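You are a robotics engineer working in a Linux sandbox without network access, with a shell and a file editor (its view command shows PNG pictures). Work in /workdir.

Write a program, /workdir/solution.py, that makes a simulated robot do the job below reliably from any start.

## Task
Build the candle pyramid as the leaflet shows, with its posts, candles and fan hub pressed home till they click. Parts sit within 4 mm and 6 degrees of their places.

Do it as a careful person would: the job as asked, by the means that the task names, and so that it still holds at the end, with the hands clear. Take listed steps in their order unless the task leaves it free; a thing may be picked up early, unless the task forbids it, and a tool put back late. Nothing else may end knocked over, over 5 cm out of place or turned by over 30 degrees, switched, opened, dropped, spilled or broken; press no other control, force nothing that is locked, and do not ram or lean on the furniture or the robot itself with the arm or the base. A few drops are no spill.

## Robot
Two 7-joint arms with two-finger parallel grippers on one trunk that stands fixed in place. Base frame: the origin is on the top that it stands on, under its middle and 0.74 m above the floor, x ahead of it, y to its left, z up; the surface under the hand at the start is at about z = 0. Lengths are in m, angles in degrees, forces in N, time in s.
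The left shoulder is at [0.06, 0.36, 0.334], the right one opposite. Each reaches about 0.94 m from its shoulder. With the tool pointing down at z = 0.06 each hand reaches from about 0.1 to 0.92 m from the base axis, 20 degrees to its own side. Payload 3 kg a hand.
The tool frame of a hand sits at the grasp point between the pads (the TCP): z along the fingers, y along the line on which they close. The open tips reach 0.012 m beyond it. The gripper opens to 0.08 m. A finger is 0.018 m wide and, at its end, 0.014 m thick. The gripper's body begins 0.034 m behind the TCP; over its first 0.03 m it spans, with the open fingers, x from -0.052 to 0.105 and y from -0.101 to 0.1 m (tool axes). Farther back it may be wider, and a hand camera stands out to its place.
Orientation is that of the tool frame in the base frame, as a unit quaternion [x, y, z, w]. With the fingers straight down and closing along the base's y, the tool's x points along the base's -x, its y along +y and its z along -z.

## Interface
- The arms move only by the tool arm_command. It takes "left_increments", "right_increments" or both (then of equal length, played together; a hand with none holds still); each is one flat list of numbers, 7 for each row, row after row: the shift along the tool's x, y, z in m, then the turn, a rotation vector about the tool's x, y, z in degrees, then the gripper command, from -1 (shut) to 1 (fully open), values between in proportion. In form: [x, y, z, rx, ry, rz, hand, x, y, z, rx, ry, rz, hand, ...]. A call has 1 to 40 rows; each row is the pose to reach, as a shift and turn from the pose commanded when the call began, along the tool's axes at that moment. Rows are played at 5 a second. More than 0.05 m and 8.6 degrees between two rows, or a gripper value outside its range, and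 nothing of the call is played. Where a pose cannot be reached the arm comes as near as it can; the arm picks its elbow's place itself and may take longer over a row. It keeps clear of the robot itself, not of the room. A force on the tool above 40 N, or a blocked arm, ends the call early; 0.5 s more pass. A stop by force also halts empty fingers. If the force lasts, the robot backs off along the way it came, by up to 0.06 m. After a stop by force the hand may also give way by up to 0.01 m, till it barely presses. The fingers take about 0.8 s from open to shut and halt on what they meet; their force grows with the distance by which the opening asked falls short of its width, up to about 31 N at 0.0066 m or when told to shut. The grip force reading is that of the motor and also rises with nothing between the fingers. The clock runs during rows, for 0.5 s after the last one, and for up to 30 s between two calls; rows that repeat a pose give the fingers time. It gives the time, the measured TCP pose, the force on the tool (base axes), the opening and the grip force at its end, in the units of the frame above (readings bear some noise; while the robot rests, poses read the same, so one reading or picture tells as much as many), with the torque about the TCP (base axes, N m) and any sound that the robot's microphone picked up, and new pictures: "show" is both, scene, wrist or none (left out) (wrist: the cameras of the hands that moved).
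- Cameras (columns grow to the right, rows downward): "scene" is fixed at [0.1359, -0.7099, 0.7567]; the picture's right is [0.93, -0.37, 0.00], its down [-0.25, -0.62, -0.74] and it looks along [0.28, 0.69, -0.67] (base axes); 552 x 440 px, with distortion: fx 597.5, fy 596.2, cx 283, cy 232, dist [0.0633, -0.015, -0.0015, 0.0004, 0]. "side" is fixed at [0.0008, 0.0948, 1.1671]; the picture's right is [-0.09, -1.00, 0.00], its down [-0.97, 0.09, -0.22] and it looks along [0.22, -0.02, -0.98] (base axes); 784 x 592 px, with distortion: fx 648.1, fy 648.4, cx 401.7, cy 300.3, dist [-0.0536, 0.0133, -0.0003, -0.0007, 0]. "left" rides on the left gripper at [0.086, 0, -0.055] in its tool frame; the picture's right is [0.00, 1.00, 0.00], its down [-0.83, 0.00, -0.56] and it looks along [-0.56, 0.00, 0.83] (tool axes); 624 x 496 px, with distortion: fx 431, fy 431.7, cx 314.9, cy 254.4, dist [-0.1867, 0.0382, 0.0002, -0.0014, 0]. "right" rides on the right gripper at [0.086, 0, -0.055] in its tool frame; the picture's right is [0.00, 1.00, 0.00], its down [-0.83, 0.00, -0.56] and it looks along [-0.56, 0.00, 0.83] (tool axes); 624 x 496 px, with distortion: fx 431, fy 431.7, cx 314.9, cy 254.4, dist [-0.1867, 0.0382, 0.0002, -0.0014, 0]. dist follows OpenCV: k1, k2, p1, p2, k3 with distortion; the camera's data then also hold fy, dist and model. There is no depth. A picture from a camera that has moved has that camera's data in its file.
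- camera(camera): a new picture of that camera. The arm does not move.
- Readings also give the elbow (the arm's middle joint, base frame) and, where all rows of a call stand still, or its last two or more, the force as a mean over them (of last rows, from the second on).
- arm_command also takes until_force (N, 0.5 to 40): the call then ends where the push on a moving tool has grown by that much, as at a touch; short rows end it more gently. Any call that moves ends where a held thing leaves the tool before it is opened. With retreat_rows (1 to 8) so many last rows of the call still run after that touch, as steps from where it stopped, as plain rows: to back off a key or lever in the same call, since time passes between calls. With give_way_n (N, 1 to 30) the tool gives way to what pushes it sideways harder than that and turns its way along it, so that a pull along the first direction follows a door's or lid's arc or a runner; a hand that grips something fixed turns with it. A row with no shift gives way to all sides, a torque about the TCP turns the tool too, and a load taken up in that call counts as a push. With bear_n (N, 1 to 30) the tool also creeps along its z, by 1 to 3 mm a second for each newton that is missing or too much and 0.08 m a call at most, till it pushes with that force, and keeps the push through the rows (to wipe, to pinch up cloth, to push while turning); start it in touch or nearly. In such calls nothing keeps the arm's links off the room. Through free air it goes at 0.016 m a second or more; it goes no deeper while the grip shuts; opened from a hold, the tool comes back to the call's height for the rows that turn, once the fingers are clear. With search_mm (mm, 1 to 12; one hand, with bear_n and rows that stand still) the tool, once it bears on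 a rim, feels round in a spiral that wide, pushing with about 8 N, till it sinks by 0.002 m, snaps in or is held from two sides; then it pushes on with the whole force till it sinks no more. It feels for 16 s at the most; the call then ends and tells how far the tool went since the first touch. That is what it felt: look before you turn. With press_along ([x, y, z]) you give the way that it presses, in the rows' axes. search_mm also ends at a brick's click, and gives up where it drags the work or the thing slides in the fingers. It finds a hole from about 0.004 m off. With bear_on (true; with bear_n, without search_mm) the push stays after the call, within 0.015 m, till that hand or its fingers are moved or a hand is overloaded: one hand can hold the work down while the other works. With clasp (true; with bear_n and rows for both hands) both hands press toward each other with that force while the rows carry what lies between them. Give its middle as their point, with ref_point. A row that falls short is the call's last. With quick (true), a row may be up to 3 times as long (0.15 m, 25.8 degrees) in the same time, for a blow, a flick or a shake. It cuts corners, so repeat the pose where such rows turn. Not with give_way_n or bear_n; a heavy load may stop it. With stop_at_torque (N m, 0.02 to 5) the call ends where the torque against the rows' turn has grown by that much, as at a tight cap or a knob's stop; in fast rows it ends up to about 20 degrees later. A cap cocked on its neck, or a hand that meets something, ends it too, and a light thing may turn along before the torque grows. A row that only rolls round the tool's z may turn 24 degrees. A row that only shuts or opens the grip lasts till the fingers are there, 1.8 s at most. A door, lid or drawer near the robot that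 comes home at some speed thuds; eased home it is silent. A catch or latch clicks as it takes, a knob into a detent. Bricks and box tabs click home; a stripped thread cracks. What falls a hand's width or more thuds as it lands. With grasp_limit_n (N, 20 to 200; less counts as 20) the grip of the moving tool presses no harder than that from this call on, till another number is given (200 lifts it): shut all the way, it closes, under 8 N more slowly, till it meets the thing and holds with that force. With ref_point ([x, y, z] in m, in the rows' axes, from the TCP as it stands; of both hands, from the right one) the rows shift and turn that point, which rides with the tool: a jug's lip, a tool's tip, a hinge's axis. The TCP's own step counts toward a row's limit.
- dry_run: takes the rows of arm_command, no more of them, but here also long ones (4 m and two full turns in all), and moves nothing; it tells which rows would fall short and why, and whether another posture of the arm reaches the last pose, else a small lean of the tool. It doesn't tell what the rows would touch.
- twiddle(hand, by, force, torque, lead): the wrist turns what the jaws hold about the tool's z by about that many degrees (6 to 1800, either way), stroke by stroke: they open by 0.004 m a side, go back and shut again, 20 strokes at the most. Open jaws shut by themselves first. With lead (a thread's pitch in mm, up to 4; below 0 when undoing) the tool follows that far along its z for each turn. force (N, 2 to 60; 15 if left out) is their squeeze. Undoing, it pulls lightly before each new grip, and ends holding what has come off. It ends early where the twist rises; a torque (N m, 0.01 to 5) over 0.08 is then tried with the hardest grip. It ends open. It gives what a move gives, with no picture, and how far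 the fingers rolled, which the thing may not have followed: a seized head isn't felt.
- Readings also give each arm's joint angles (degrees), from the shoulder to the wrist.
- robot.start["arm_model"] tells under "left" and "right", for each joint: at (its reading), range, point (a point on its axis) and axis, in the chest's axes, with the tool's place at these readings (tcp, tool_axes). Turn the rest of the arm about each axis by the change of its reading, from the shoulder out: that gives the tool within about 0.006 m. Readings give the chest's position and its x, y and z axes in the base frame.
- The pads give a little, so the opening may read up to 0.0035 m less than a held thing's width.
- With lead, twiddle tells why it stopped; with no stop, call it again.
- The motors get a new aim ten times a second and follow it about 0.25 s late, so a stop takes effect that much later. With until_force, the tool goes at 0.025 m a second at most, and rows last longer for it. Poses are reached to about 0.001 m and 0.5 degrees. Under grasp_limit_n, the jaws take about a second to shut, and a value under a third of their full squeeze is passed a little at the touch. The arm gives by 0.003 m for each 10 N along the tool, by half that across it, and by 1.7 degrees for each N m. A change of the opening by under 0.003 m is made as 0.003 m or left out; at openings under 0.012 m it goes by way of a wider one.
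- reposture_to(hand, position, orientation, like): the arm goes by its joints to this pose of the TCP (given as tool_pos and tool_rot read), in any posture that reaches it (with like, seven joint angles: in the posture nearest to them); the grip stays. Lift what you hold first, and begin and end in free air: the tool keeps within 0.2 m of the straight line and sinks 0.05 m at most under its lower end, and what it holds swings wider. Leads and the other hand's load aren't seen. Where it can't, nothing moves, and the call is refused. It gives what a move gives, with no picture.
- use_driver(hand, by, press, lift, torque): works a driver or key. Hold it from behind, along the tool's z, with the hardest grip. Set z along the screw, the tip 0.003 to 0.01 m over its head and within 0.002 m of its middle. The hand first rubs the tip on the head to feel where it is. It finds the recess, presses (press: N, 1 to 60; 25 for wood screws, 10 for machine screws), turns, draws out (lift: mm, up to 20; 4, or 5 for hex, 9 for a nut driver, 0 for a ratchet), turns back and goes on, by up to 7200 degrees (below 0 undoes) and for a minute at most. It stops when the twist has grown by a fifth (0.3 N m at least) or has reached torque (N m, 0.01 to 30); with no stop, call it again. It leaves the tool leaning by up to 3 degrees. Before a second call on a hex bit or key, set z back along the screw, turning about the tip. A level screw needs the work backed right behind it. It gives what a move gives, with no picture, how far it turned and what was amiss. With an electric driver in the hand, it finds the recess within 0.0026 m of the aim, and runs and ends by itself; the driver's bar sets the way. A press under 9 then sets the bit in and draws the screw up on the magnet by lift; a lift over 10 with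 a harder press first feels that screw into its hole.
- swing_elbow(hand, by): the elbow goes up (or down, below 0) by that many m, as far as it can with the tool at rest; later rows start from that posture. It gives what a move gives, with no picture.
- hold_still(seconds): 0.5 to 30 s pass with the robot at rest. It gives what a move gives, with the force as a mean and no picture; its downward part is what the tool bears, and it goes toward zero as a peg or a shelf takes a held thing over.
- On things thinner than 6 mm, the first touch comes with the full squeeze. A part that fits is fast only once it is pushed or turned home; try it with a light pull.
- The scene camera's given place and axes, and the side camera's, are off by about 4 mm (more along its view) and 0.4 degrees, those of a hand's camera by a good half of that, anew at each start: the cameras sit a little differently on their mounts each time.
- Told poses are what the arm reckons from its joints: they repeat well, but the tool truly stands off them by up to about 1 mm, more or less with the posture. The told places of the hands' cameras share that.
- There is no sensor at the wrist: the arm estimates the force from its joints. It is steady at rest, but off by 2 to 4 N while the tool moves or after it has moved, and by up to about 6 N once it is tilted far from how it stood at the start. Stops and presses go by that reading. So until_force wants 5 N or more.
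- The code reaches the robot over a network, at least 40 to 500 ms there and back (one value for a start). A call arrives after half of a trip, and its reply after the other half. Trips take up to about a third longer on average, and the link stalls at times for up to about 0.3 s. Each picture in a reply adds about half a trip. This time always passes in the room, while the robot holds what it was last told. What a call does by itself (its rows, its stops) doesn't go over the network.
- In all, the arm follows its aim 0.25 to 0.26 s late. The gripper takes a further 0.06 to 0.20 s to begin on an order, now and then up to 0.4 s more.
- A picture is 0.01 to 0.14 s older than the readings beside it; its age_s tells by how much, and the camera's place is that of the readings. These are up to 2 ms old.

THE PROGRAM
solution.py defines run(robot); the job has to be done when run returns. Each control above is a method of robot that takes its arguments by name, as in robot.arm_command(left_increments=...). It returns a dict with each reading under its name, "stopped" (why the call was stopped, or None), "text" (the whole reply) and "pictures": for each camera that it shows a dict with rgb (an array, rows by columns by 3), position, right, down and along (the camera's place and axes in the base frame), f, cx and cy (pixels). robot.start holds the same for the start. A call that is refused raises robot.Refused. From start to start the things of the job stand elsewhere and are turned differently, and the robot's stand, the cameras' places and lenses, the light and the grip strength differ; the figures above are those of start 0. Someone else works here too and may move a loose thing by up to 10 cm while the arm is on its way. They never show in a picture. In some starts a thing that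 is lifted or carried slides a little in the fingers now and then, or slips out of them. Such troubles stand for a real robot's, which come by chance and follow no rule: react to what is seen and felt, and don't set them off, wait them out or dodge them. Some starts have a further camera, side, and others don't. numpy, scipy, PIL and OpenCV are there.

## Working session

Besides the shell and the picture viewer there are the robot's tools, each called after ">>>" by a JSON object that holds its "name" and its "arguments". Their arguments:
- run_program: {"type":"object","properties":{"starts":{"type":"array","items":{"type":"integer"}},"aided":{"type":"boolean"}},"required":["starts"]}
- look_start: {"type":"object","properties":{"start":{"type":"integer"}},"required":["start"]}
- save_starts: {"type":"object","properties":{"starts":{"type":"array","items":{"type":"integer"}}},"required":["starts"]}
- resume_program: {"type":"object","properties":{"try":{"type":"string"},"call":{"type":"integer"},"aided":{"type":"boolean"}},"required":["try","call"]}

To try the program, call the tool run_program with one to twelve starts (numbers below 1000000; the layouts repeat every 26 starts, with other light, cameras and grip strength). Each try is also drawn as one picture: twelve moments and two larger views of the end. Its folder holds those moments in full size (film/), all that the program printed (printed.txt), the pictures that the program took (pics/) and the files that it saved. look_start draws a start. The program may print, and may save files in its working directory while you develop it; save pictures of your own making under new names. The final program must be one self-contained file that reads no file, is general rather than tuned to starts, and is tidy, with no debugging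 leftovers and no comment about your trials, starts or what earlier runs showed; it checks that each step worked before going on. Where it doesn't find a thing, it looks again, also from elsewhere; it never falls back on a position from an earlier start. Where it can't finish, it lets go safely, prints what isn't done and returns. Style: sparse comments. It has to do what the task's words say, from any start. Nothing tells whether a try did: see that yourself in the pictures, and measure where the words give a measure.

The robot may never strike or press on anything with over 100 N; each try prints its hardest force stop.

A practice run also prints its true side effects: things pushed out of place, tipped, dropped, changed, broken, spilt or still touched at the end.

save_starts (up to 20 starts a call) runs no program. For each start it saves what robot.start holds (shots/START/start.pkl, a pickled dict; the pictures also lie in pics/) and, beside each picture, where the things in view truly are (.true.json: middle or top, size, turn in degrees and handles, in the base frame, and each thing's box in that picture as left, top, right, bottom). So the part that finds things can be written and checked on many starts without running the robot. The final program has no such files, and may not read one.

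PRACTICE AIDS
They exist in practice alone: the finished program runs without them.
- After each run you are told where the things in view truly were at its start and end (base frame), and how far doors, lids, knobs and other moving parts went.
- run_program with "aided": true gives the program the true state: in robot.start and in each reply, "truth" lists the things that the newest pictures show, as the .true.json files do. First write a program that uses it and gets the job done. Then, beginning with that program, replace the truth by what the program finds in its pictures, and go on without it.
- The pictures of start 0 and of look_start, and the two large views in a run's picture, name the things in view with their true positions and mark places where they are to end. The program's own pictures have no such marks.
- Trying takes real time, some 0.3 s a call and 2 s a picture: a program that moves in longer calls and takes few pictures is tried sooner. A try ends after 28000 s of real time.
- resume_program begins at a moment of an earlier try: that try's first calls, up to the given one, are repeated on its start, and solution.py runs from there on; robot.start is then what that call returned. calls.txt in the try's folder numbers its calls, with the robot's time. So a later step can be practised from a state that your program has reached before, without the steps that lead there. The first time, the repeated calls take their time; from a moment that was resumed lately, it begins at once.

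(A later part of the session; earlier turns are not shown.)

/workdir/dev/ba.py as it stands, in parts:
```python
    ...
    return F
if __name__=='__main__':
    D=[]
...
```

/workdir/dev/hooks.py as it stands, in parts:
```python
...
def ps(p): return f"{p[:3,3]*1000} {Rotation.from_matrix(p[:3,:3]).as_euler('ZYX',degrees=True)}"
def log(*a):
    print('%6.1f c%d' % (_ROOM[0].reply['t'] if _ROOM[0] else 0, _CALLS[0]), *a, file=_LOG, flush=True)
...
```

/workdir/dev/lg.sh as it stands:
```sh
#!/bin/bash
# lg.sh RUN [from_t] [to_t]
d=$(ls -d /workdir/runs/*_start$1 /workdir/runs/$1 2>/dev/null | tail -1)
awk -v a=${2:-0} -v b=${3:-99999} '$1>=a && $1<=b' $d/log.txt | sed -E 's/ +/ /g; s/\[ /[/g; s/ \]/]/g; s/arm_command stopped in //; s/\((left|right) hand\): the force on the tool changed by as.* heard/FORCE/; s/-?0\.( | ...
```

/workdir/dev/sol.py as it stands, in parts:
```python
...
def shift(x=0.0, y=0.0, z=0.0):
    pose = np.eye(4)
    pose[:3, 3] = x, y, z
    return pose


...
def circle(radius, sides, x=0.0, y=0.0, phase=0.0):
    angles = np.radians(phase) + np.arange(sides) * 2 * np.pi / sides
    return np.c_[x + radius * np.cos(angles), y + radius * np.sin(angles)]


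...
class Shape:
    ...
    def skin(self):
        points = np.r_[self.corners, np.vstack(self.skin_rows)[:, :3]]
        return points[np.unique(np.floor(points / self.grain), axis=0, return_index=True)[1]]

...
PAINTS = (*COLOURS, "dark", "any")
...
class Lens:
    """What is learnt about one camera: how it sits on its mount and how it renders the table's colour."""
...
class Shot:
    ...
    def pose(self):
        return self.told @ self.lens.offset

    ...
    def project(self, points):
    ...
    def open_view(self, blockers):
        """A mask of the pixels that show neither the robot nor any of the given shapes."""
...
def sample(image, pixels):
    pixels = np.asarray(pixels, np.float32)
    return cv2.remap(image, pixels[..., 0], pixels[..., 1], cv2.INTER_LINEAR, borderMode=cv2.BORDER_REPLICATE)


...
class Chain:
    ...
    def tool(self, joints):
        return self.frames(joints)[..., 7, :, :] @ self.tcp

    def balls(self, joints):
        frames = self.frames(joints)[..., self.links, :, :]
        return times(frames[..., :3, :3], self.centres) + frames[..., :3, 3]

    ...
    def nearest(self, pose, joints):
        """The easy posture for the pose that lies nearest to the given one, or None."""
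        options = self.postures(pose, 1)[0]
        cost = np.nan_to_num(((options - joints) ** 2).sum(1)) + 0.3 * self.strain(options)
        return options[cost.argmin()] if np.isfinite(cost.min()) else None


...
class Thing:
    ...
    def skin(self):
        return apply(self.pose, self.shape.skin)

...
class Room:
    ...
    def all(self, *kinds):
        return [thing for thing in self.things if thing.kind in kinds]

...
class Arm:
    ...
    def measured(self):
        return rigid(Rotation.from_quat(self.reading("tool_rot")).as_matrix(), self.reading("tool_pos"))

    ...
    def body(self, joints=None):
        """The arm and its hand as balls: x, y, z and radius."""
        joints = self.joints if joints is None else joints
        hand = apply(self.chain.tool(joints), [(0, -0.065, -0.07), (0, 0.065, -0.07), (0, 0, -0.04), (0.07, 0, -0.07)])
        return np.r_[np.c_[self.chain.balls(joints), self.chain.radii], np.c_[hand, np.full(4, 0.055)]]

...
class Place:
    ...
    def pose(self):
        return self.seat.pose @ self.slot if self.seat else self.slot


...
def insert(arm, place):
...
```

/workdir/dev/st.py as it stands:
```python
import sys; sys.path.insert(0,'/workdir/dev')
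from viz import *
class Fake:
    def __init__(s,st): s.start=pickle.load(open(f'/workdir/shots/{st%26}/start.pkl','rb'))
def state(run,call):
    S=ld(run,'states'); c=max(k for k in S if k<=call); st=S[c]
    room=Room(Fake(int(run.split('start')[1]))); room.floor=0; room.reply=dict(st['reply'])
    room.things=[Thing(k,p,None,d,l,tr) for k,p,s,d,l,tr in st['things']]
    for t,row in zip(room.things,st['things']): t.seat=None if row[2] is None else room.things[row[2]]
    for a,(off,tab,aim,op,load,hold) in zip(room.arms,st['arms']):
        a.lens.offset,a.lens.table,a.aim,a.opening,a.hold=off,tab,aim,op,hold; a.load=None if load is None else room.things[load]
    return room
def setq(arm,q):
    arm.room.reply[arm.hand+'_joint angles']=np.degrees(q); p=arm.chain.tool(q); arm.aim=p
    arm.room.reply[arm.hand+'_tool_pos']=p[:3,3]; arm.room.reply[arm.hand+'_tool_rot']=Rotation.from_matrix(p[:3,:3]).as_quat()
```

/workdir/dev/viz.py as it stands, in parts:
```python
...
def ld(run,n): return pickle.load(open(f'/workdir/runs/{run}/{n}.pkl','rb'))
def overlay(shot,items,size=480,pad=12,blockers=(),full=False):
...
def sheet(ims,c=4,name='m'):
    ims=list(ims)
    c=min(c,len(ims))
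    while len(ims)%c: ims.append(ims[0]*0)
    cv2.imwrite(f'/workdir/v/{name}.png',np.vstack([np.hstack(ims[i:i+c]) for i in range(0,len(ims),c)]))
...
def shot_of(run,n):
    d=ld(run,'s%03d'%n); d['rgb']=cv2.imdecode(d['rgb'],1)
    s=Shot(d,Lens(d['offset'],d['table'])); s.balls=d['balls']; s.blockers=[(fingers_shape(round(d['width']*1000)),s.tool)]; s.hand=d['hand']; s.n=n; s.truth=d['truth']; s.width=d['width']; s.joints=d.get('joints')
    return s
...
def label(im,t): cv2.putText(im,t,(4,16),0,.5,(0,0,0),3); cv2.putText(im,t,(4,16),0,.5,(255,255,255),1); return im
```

```bash
cd /workdir && bash dev/lg.sh 015_start57 545 820 | grep -v " snap [0-9]" | grep -v REFUSED; bash dev/lg.sh 015_start54 622 640;  bash dev/lg.sh 015_start68 365 380
```

```text
 548.4 c221 off [-0.2 0.2 1.7 0 -0.1 0.1] F [-1.7 -1. 1.2] w 13.1
 548.4 c222 ! row 6 FORCE snap F [-1.7, -0.9, 0.5] z 0.0722
 550.4 c222 off [0.1 0.2 0.3 0.1 -0.1 0.1] F [-1.7 -0.9 0.5] w 13.1
 554.4 c225 f70 check_seat base [63] q0.63 d [-0.2 0.1 0 0 0 0] -> [483.1 52.7 -0.3] [114. 0 -0.1]
 554.4 c225 f71 put candle [63] q0.63 d [0.1 -0.1 0.4 0.2 0 -0.1] -> [474.5 -28.7 10.1] [143.9 0.1 0.2]
 563.1 c230 f72 inspect hub [64, 65] q0.70 d [1.5 -0.5 -0.5 0.2 -0.2 -0.1] -> [686.7 -7.7 -0.9] [30.5 -0.2 0.2]
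 563.1 c230 take TAKE hub right cost 0.1 grasp [0 0 30.6] [180 0 180] open 26
 568.8 c233 f73 still_there hub [66] q0.71 d [0.2 0.3 -0.3 -0.1 0 0] -> [686.7 -7.3 -1.2] [30.5 -0.2 0.1]
 575.9 c237 f74 hold hub [67] q0.58 d [-1.2 0.2 -0.7 -0.1 0.2 0.2] -> pad [1.1 0.3 3.7] pitch 0.2 roll -0.1 w 13.3
 575.9 c237 put PUT hub cost 0.0 [482.9 52.7 188.7] [54. 0 -0.1]
 580.2 c239 f75 hold hub [68] q0.57 d [0 0 0 0 0 0] -> pad [1.1 0.3 3.7] pitch 0.2 roll -0.1 w 13.3
 580.2 c239 f76 check_seat base [68] q0.49 d [0.5 -0.1 0 -0.1 -0.1 0] -> [483. 53.2 -0.3] [114. 0 -0.1]
 586.7 c242 f77 hold hub [69] q0.59 d [0 0 0 0 0 0] -> pad [1.1 0.2 3.7] pitch 0.2 roll -0.1 w 13.3
 586.7 c242 f78 check_seat base [69] q0.52 d [0 0.1 0.1 0 0 -0.1] -> [482.9 53.2 -0.2] [113.9 0 -0.2]
 592.7 c243 off [0.4 -0.2 1.9 0 0.1 -0.2] F [-2.5 0.3 3.3] w 13.3
 592.7 c244 ! row 8 FORCE snap F [-0.9, 1.7, -0.1] z 0.2208
 595.1 c244 off [1. -0.4 0.7 -0.1 -0.1 -0.2] F [-0.9 1.7 -0.1] w 13.3
 599.1 c247 f79 check_seat base [70] q0.52 d [-0.2 -0.2 0.4 0.2 0.1 0.1] -> [483.1 53.1 0.1] [114. 0.1 0.1]
 599.1 c247 f80 put hub [70] q0.71 d [-0.2 -0.2 0.1 0.1 -0.2 -0.2] -> [483.3 53.2 189.3] [53.8 -0.1 0.1]
 613.4 c253 f81 inspect vane [71, 72] q0.65 d [0.3 -0.2 1.4 -0.4 1.8 1.1] -> [730.8 159.1 11.4] [-161.6 10.8 -29.9]
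 613.4 c253 take TAKE vane right cost 0.3 grasp [5.8 -2. 15.7] [0 0 -160.6] open 28
 626.6 c259 f82 still_there vane [73] q0.65 d [-2.1 0 -1.6 0.1 -0.2 -0.2] -> [732.8 160.6 10.4] [-161.7 10.5 -29.8]
 626.6 c260 ! row 14 (right hand): the arm was blocked (forearm on someth heard None F [-2.0, -0.1, -2.5] z 0.0411
 632.4 c261 SETBACK the vane was not reached, as the hand met something
 652.8 c271 f83 inspect vane [76, 77] q0.69 d [-0.1 0.3 0.5 -0.2 0.1 0.1] -> [730.7 159.2 11.3] [-161.6 10.6 -30.4]
 659.1 c275 f84 inspect vane [78, 79] q0.67 d [0.3 0.8 -1.2 2.3 -0.2 -0.1] -> [307.1 249.8 11.3] [78.6 10.6 -29.8]
 659.1 c275 take TAKE vane right cost 0.6 grasp [5.8 -2. 15.7] [0 0 -160.6] open 28
 674.8 c284 SETBACK the right arm found no way to [0.3 0.3 0.1]
 687.1 c289 f85 inspect vane [80, 81] q0.63 d [1. 1. -0.6 3.7 0.1 -0.1] -> [629.1 278.8 11.6] [-35.7 10.9 -29.5]
 687.1 c289 take TAKE vane left cost 0.9 grasp [5.8 -2. 15.7] [-180 0 160.8] open 28
 692.1 c292 f86 still_there vane [82] q0.61 d [0.5 0.1 -0.8 0 -0.2 -0.2] -> [629.2 278.4 10.7] [-35.8 10.7 -29.5]
 699.0 c296 f87 hold vane [83] q0.57 d [0.9 0.1 0.1 -0.1 -1. -0.2] -> pad [-0.7 0.1 2.8] pitch -1.0 roll -0.1 w 11.6
 699.0 c296 put PUT vane cost 0.5 [506.2 50.6 207.3] [-6.2 0 0.1]
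 703.0 c298 f88 hold vane [84] q0.58 d [0.1 0 0 0.1 -0.2 0] -> pad [-0.7 0.1 2.8] pitch -1.2 roll -0.1 w 11.4
 703.0 c298 f89 <genexpr> hub [84] q0.81 d [-1.8 0.6 0.6 0.1 0.1 0.8] -> [481.7 52.1 189.8] [54.6 0 0.2]
 708.1 c301 f90 hold vane [85] q0.60 d [-0.6 0 0.3 0 1.3 0] -> pad [-0.4 0.1 2.6] pitch 0.1 roll -0.1 w 11.4
 708.1 c301 f91 <genexpr> hub [85] q0.77 d [0.1 -0.3 0.1 0 0 0] -> [482. 52.1 190] [54.6 0.1 0.2]
 712.6 c302 off [0.4 0 0.7 -0.1 0.1 -0.2] F [2.4 1.2 7.3] w 11.4
 716.9 c305 f92 <genexpr> hub [86] q0.69 d [0.3 -0.4 -0.1 0.1 0.1 -0.3] -> [482.6 52.1 189.8] [54.3 0.1 0.4]
 716.9 c305 f93 put vane [86] q0.61 d [0.5 0.1 0 0.8 3.6 0.2] -> [506.1 49.8 207.7] [-5.4 4. 0.9]
 716.9 c305 take TAKE vane left cost 1.1 grasp [5.8 0 16.] [0 0 180] open 24
 725.3 c309 f94 still_there holder [87] q0.65 d [-0.2 0.3 -0.4 -0.3 0 0] -> [454.4 301.9 1.] [157.4 0 -0.3]
 725.3 c309 f95 still_there vane [87] q0.66 d [-0.2 -0.1 0.1 0.1 -0.2 0.1] -> [461.3 318.2 25.2] [67.5 1.6 0.1]
 736.6 c314 f96 hold vane [88] q0.54 d [0.6 0 1.2 -0.2 0.5 0] -> pad [0.7 -0.1 1.8] pitch -0.5 roll 0.2 w 11.4
 736.6 c314 put PUT vane cost 0.2 [459.8 54.3 208.] [174.3 -0.4 -0.1]
 743.8 c317 f97 hold vane [89] q0.67 d [-0.1 -0.1 0 -0.4 0.2 0] -> pad [0.6 -0.1 1.8] pitch -0.6 roll 0.6 w 11.4
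 743.8 c317 f98 <genexpr> hub [89] q0.77 d [0.2 0 0 0 0 0.2] -> [482.7 52.2 189.8] [54.5 0.1 0.3]
 749.4 c320 f99 hold vane [90] q0.62 d [0 -0.1 0.2 -0.3 0.3 0.1] -> pad [0.7 -0.1 1.6] pitch -0.9 roll 0.9 w 11.4
 749.4 c320 f100 <genexpr> hub [90] q0.53 d [-0.1 -0.3 0.1 0 -0.1 0.1] -> [482.9 52. 189.9] [54.6 0 0.3]
 749.4 c321 ! row 12 FORCE None F [0.9, 0.6, 2.7] z 0.2236
 754.5 c321 off [-0.4 0.2 1. -0.1 0.1 -0.1] F [0.9 0.6 2.7] w 11.4
 758.0 c324 f101 <genexpr> hub [91] q0.61 d [-0.7 0 -0.5 -0.3 -0.4 0.2] -> [482.5 51.4 189.4] [54.8 -0.4 0]
 758.0 c324 f102 put vane [91] q0.68 d [0.1 0.2 0.2 0.9 2.3 -0.3] -> [459.5 53.2 207.6] [174.6 2.5 0.6]
 765.9 c328 f103 inspect vane [92, 93] q0.61 d [0 -0.2 -1.5 -1.9 -0.4 0.3] -> [653.5 330.5 11.1] [108.9 10.7 -29.5]
 765.9 c328 take TAKE vane left cost 0.9 grasp [5.8 -2. 15.7] [0 0 -160.8] open 28
 770.5 c331 f104 still_there vane [94] q0.67 d [-0.7 0.7 -0.5 0 -0.1 -0.2] -> [653.4 329.6 10.4] [108.7 10.4 -29.5]
 777.7 c335 f105 hold vane [95] q0.70 d [1.3 -0.2 1.2 -1.1 -2. -0.1] -> pad [0.8 0 1.6] pitch 2.0 roll 1.1 w 11.3
 777.7 c335 put PUT vane cost 1.7 [495.7 70.1 207.5] [54.8 -0.4 0]
 782.3 c337 f106 hold vane [96] q0.64 d [-0.1 0 -0.7 -0.5 -0.3 0.1] -> pad [0.6 -0.1 2.2] pitch 2.3 roll 1.6 w 11.3
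 782.3 c337 f107 <genexpr> hub [96] q0.59 d [-1.2 0.8 0.2 -0.4 -0.3 0.2] -> [481.2 50.9 189.6] [55. -0.7 -0.5]
 788.0 c340 f108 hold vane [97] q0.66 d [0 0 0.2 0 0.2 0] -> pad [0.7 -0.1 2.1] pitch 2.1 roll 1.7 w 11.3
 788.0 c340 f109 <genexpr> hub [97] q0.50 d [1.2 -0.6 0.6 0.1 0 0] -> [482.4 51.5 190.2] [55. -0.7 -0.4]
 792.8 c341 off [0.1 -0.2 0.4 -0.1 0.1 0] F [0.2 0.3 4.2] w 11.3
 796.6 c344 f110 <genexpr> hub [98] q0.49 d [1.2 0.6 -0.2 0 0.3 -3.2] -> [482.6 52.8 190] [51.8 -0.4 -0.3]
 796.6 c344 f111 put vane [98] q0.57 d [0.2 0 -0.8 0.3 1.9 0] -> [496.7 71.1 207.3] [51.9 1.4 0]
 804.1 c349 f112 inspect vane [99, 100] q0.68 d [0.6 0.2 0.4 2.3 1.6 0.8] -> [340.2 491.3 11.6] [-51.7 10.7 -29.5]
 804.1 c349 take TAKE vane left cost 2.4 grasp [5.8 -2. 15.7] [180 0 160.9] open 28
 808.6 c352 f113 still_there vane [101] q0.59 d [0.8 -0.1 -1. -0.1 -0.2 0] -> [340.1 490.4 10.7] [-51.7 10.6 -29.5]
 815.7 c356 f114 hold vane [102] q0.45 d [1.8 0.2 2.2 0.4 -1.8 -0.1] -> pad [-1.4 0.1 0.7] pitch -1.8 roll 0.4 w 11.4
 815.7 c356 SETBACK no place
 815.7 c356 SETBACK no place
 815.7 c356 END cpu 127 ['t', 'b', 'h', 'c', 'c', 'c', 'p', 'p', 'p', 'v', 'v', 'v']
 624.4 c265 snap 76 r res [0.1 -0.6 0.3 0.2 0.1 -0.1] q [-7 2 -2 150 12 56 11]
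 626.9 c267 snap 77 r res [-0.6 -1.7 -0.3 0.1 0.1 0.1] q [-23 36 8 115 8 90 -9]
 626.9 c267 f91 inspect vane [76, 77] q0.69 d [-0.4 0.1 1. -1.6 0.3 0.1] -> [330.1 -407.5 10.7] [68.1 10.8 -30.2]
 626.9 c267 take TAKE vane left cost 0.9 grasp [5.8 -2. 15.7] [0 0 -160.4] open 28
 626.9 c268 ! reposture_to stopped (right hand): the force on the tool passed its limit at 40 N ( heard None F [1.8, -0.6, 0.4] z 0.1504
 629.5 c268 SETBACK the right arm was stopped on its way: stopped (right hand): the force on the tool passed its limit at 40 N (the readings are from after the stop); the
 631.5 c270 snap 78 r res [-0.2 -1.1 0.3 0 0.1 0.1] q [3 18 -1 124 1 68 1]
 634.0 c272 snap 79 r res [0.4 -1.1 -0.1 -0.1 0.1 0.2] q [-7 27 -8 117 25 79 -39]
 634.0 c272 f92 inspect vane [78, 79] q0.64 d [0.2 0.5 0.1 -0.9 0.2 0.2] -> [459.4 -383.9 11.2] [79.5 -5.9 -28.7]
 634.0 c272 take TAKE vane right cost 0.8 grasp [5.8 -1.9 15.7] [0 0 -161.3] open 28
 639.2 c275 snap 80 r res [-1.1 -0.4 -0.2 0 0.1 0] q [19 8 -12 159 62 5 47]
 639.2 c275 f93 still_there vane [80] q0.73 d [0 0.5 -0.8 0 -0.4 -0.2] -> [459.4 -383.8 10.2] [79.4 -6.3 -28.7]
 365.4 c175 snap 49 l res [-0.4 1. -0.6 0 0 0] q [-47 22 2 124 10 88 -29]
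 365.4 c175 f39 inspect bridge [48, 49] q0.65 d [-0.1 -0.3 -0.3 -0.2 0.1 0] -> [304.1 461.3 -0.7] [-0.3 0 -0.1]
 365.4 c175 take TAKE bridge left cost 3.0 grasp [1.4 -0.4 22.1] [165. -30 180] open 45
 370.9 c178 snap 50 l res [-0.3 0.3 -0.2 -0.2 0.3 -0.1] q [-31 7 17 157 -22 46 -9]
 370.9 c178 f40 still_there bridge [50] q0.66 d [-0.3 0.1 0.3 0.1 -0.1 0] -> [303.9 461.4 -0.4] [-0.3 -0.1 0]
 370.9 c179 ! row 12 FORCE None F [0.6, 0.5, -0.9] z 0.0228
 375.4 c180 SETBACK the bridge was not reached, as the hand met something
 375.4 c180 END cpu 86 ['t', 'p', 'p', 'p']
```

```bash
cd /workdir && cat > dev/t1.py <<'EOF'
from st import *
run='015_start57'; room=state(run,261); arm=room.arms[1]; s=shot_of(run,73)
for q in (s.joints,arm.joints):
    print(np.degrees(q).round())
g=arm.chain.nearest(arm.measured@shift(z=.03),arm.joints); B=arm.chain.balls(g)
for t in room.things:
    d=cKDTree(t.skin).query(B)[0]-arm.chain.radii
    if d.min()<.05: print(t.kind,ps(t.pose),[(int(l),round(x*1000)) for l,x in zip(arm.chain.links,d) if x<.05])
print(B[-9:]*1000)
EOF
cd dev && python t1.py; ls ../runs/015_start57/film; cd ..; python - <<'EOF'
import sys; sys.path.insert(0,'/workdir/dev')
from st import *
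run='015_start57'; room=state(run,261); ims=[]
for n in (2,3,6,7,8,9):
    s=shot_of(run,n); s.lens=room.arms[s.hand=='right'].lens
    ims.append(label(overlay(s,[(t.shape,t.pose) for t in room.all('leaflet')],400,full=True),str(n)))
sheet(ims,3)
EOF
```

```text
[31. 65.  9. 57. -1. 45. 15.]
[31. 66.  8. 55. -1. 46. 15.]
leaflet [290.34 -79.19   2.16] ypr [86.93 -0.37 -0.3 ] [(0, 38), (2, 41)]
[[460.05 -87.93 353.78]
 [498.86 -56.08 325.54]
 [572.1  -72.8  289.84]
 [618.67 -34.59 255.96]
 [628.22  50.08 231.41]
 [671.26 -10.63 222.09]
 [697.98  94.21 265.57]
 [702.53 103.36 226.9 ]
 [706.5  111.37 193.06]]
00_0s.png
01_23s.png
02_52s.png
03_111s.png
04_146s.png
05_191s.png
06_243s.png
07_310s.png
08_384s.png
09_534s.png
10_663s.png
11_816s.png
```

View /workdir/v/m.png

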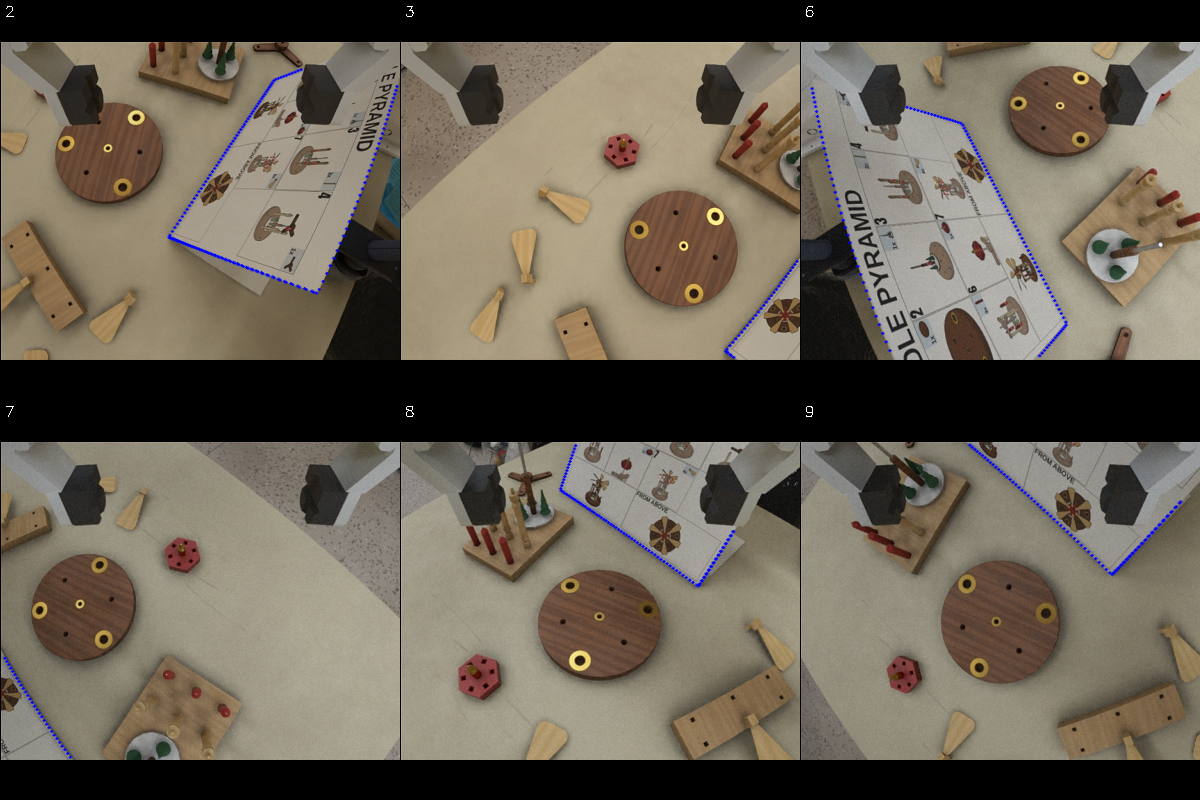

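```bash
cd /workdir && grep -n "blocked" runs/015_start57/*.txt | cut -c1-300; sed -n 255,262p runs/015_start57/calls.txt; grep "snap 73" runs/015_start57/log.txt; python - <<'EOF'
import sys; sys.path.insert(0,'/workdir/dev')
from st import *
run='015_start57'; room=state(run,261); print(room.reply['text'][:900]); a=room.arms[1]; print(a.chain.points.round(3), a.chain.tool(a.joints)[:3,3])
for L in range(26):
    r=Room(Fake(L)); print(L,r.arms[0].chain.points[1].round(3),r.arms[1].chain.points[1].round(3),end='; ')
EOF
```

```text
runs/015_start57/log.txt:208: 626.6 c260    ! arm_command stopped in row 14 (right hand): the arm was blocked (forearm on someth heard None F [-2.0, -0.1, -2.5] z 0.0411
255 619.0 s reposture_to
256 621.0 s arm_command
257 623.4 s reposture_to
258 626.6 s reposture_to
259 626.9 s camera
260 631.0 s arm_command
261 632.4 s arm_command
262 636.0 s reposture_to
 626.6 c259 snap 73 r res [-0.9  0.3  0.4  0.1 -0.   0.3] q [31 65  9 57 -1 45 15]
t: 632.4
left_tool_pos: [0.3311, 0.6831, 0.4631]
left_tool_rot: [-0.258, 0.966, 0.0, -0.001]
left_force: [1.5, 0.6, 1.4]
left_wrist_torque: [0.15, 0.14, 0.06]
left_gripper_width: 0.0212
left_grasp_force: 0.0
left_joint angles: [-48.2, -25.0, -1.5, 124.9, -0.6, 80.1, -19.6]
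left_elbow: [0.019, 0.3181, 0.655]
right_tool_pos: [0.7197, 0.1382, 0.08]
right_tool_rot: [-0.168, 0.977, 0.104, 0.076]
right_force: [-0.9, 0.0, -1.9]
right_wrist_torque: [0.01, -0.17, -0.04]
right_gripper_width: 0.0282
right_grasp_force: 0.0
right_joint angles: [31.3, 66.2, 8.5, 55.0, -0.8, 46.0, 14.9]
right_elbow: [0.329, -0.1821, 0.3868]
right joints allow a turn about the tool's z of: [110.0, -240.0]
the right forearm leant on something, up to 5 N
chest position: [0.0001, 0.0001, 0.3342]
chest axes: [[1.0, -0.0001, 0.0], [0.0001, 1.0, 0.0], [0.0, 0.0, 1.0]]
hardest press of base, trunk or arm so far: 47 N
stops so 
[[ 0.06 -0.36  0.33]
 [ 0.06 -0.36  0.33]
 [ 0.06 -0.36  0.65]
 [ 0.14 -0.35  0.65]
 [ 0.51 -0.31  0.54]
 [ 0.51 -0.31  0.54]
 [ 0.6  -0.31  0.43]] [0.72 0.14 0.08]
0 [0.06 0.36 0.33] [ 0.06 -0.36  0.33]; 1 [0.06 0.36 0.33] [ 0.06 -0.36  0.33]; 2 [0.06 0.36 0.33] [ 0.06 -0.36  0.33]; 3 [0.06 0.36 0.33] [ 0.06 -0.36  0.33]; 4 [0.06 0.36 0.33] [ 0.06 -0.36  0.33]; 5 [0.06 0.36 0.33] [ 0.06 -0.36  0.33]; 6 [0.06 0.36 0.33] [ 0.06 -0.36  0.33]; 7 [0.06 0.36 0.33] [ 0.06 -0.36  0.33]; 8 [0.06 0.36 0.33] [ 0.06 -0.36  0.33]; 9 [0.06 0.36 0.33] [ 0.06 -0.36  0.33]; 10 [0.06 0.36 0.33] [ 0.06 -0.36  0.33]; 11 [0.06 0.36 0.33] [ 0.06 -0.36  0.33]; 12 [0.06 0.36 0.33] [ 0.06 -0.36  0.33]; 13 [0.06 0.36 0.33] [ 0.06 -0.36  0.33]; 14 [0.06 0.36 0.33] [ 0.06 -0.36  0.33]; 15 [0.06 0.36 0.33] [ 0.06 -0.36  0.33]; 16 [0.06 0.36 0.33] [ 0.06 -0.36  0.33]; 17 [0.06 0.36 0.33] [ 0.06 -0.36  0.33]; 18 [0.06 0.36 0.33] [ 0.06 -0.36  0.33]; 19 [0.06 0.36 0.33] [ 0.06 -0.36  0.33]; 20 [0.06 0.36 0.33] [ 0.06 -0.36  0.33]; 21 [0.06 0.36 0.33] [ 0.06 -0.36  0.33]; 22 [0.06 0.36 0.33] [ 0.06 -0.36  0.33]; 23 [0.06 0.36 0.33] [ 0.06 -0.36  0.33]; 24 [0.06 0.36 0.33] [ 0.06 -0.36  0.33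]; 25 [0.06 0.36 0.33] [ 0.06 -0.36  0.33]; 
```

View /workdir/runs/015_start57/film/10_663s.png

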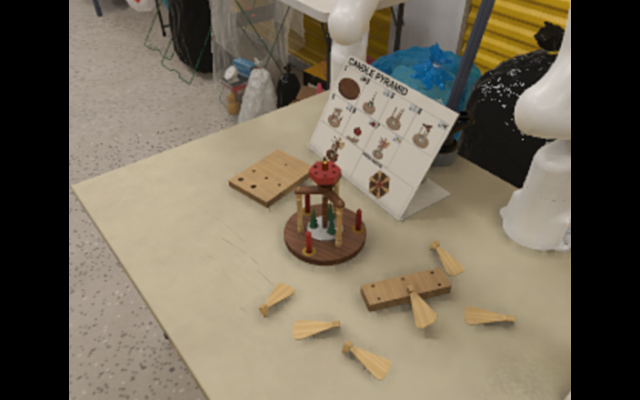

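```bash
cd /workdir && cat > dev/vballs.py <<'EOF'
from st import *
ims=[]
for L,cam in ((4,'side'),(17,'side'),(2,'side'),(18,'side'),(0,'scene'),(9,'scene')):
    r=Room(Fake(L)); s=Shot(r.reply['pictures'][cam],Lens()); im=np.ascontiguousarray(s.rgb[:,:,::-1])
    for a in r.arms:
        for b,l in zip(a.body(),a.chain.links):
            d=(b[:3]-s.eye)@s.pose[:3,2]
            if d>.15: cv2.circle(im,tuple(s.project(b[:3]).round().astype(int).tolist()),int(b[3]*s.focal[0]/d),[(255,0,0),(0,0,255)][l%2],1,cv2.LINE_AA)
    ims.append(cv2.resize(im,(520,393),interpolation=cv2.INTER_AREA))
sheet(ims,3)
EOF
cd dev; python vballs.py
```

```text
(no output)
```

View /workdir/v/m.png

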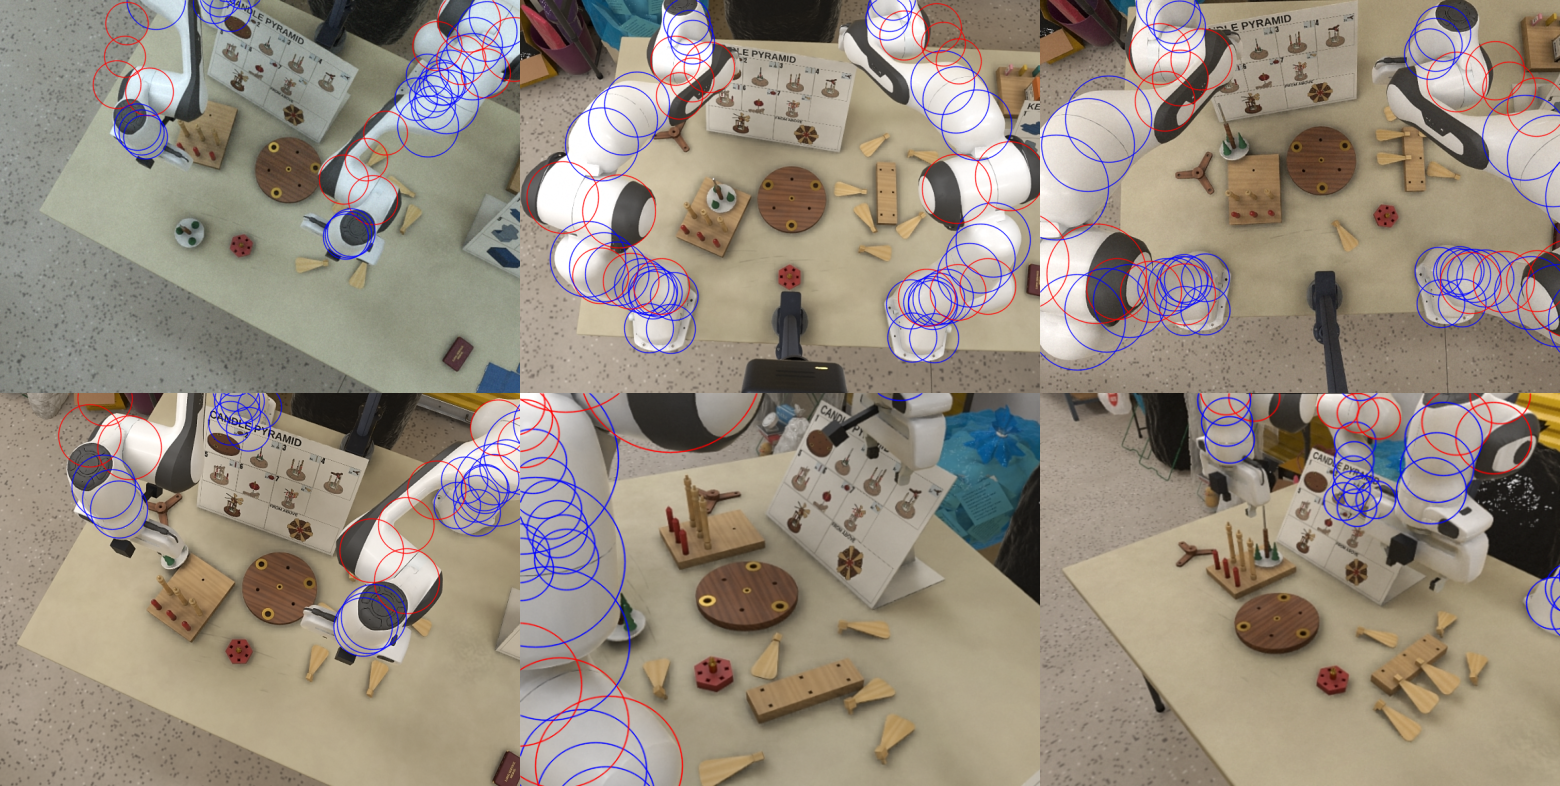

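```bash
cd /workdir && cat > dev/vchart.py <<'EOF'
from st import *
def survey_shots(run):
    room=state(run,min(ld(run,'states'))); n=int([l for l in open(f'runs/{run}/log.txt') if ' survey ' in l][0].split('survey')[1].split()[0]); out=[]
    for k in range(n):
        s=shot_of(run,k); s.lens=room.arms[s.hand=='right'].lens; out.append(s)
    return room,out
if __name__=='__main__':
  ims=[]
  for run in [r.split('/')[-1] for a in sys.argv[1:] for r in sorted(glob.glob(f'/workdir/runs/{a}*'))]:
    room,shots=survey_shots(run)
    x,y=np.meshgrid(np.arange(1.1,-.1,-.005),np.arange(1.15,-1.15,-.005),indexing='ij'); G=np.dstack([x,y,0*x]); tot=0; cnt=1e-6; bare=0*x
    for s in shots:
        px=s.project(G); m=sample(s.open_view([]),px); tot=tot+m[...,None]*sample(s.rgb[:,:,::-1].astype(np.float32),px); cnt=cnt+m[...,None]
        P=sample(s.paints,px); bare=np.maximum(bare,ndimage.uniform_filter(m*(P[...,PAINTS.index('table')]+P[...,PAINTS.index('shade')]),5))
    im=(tot/cnt).astype(np.uint8); cs,_=cv2.findContours((bare>.6).astype(np.uint8),cv2.RETR_LIST,cv2.CHAIN_APPROX_NONE); cv2.drawContours(im,cs,-1,(0,255,0),1)
    for t in room.things:
        p=t.skin[::(9 if t.kind=='leaflet' else 60)]
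        for a,b,_ in p: cv2.circle(im,(int((1.15-b)/.005),int((1.1-a)/.005)),0,(255,0,0),-1)
    ims.append(label(im,run))
  sheet(ims,3)
EOF
cd dev; python vchart.py 015
```

```text
(no output)
```

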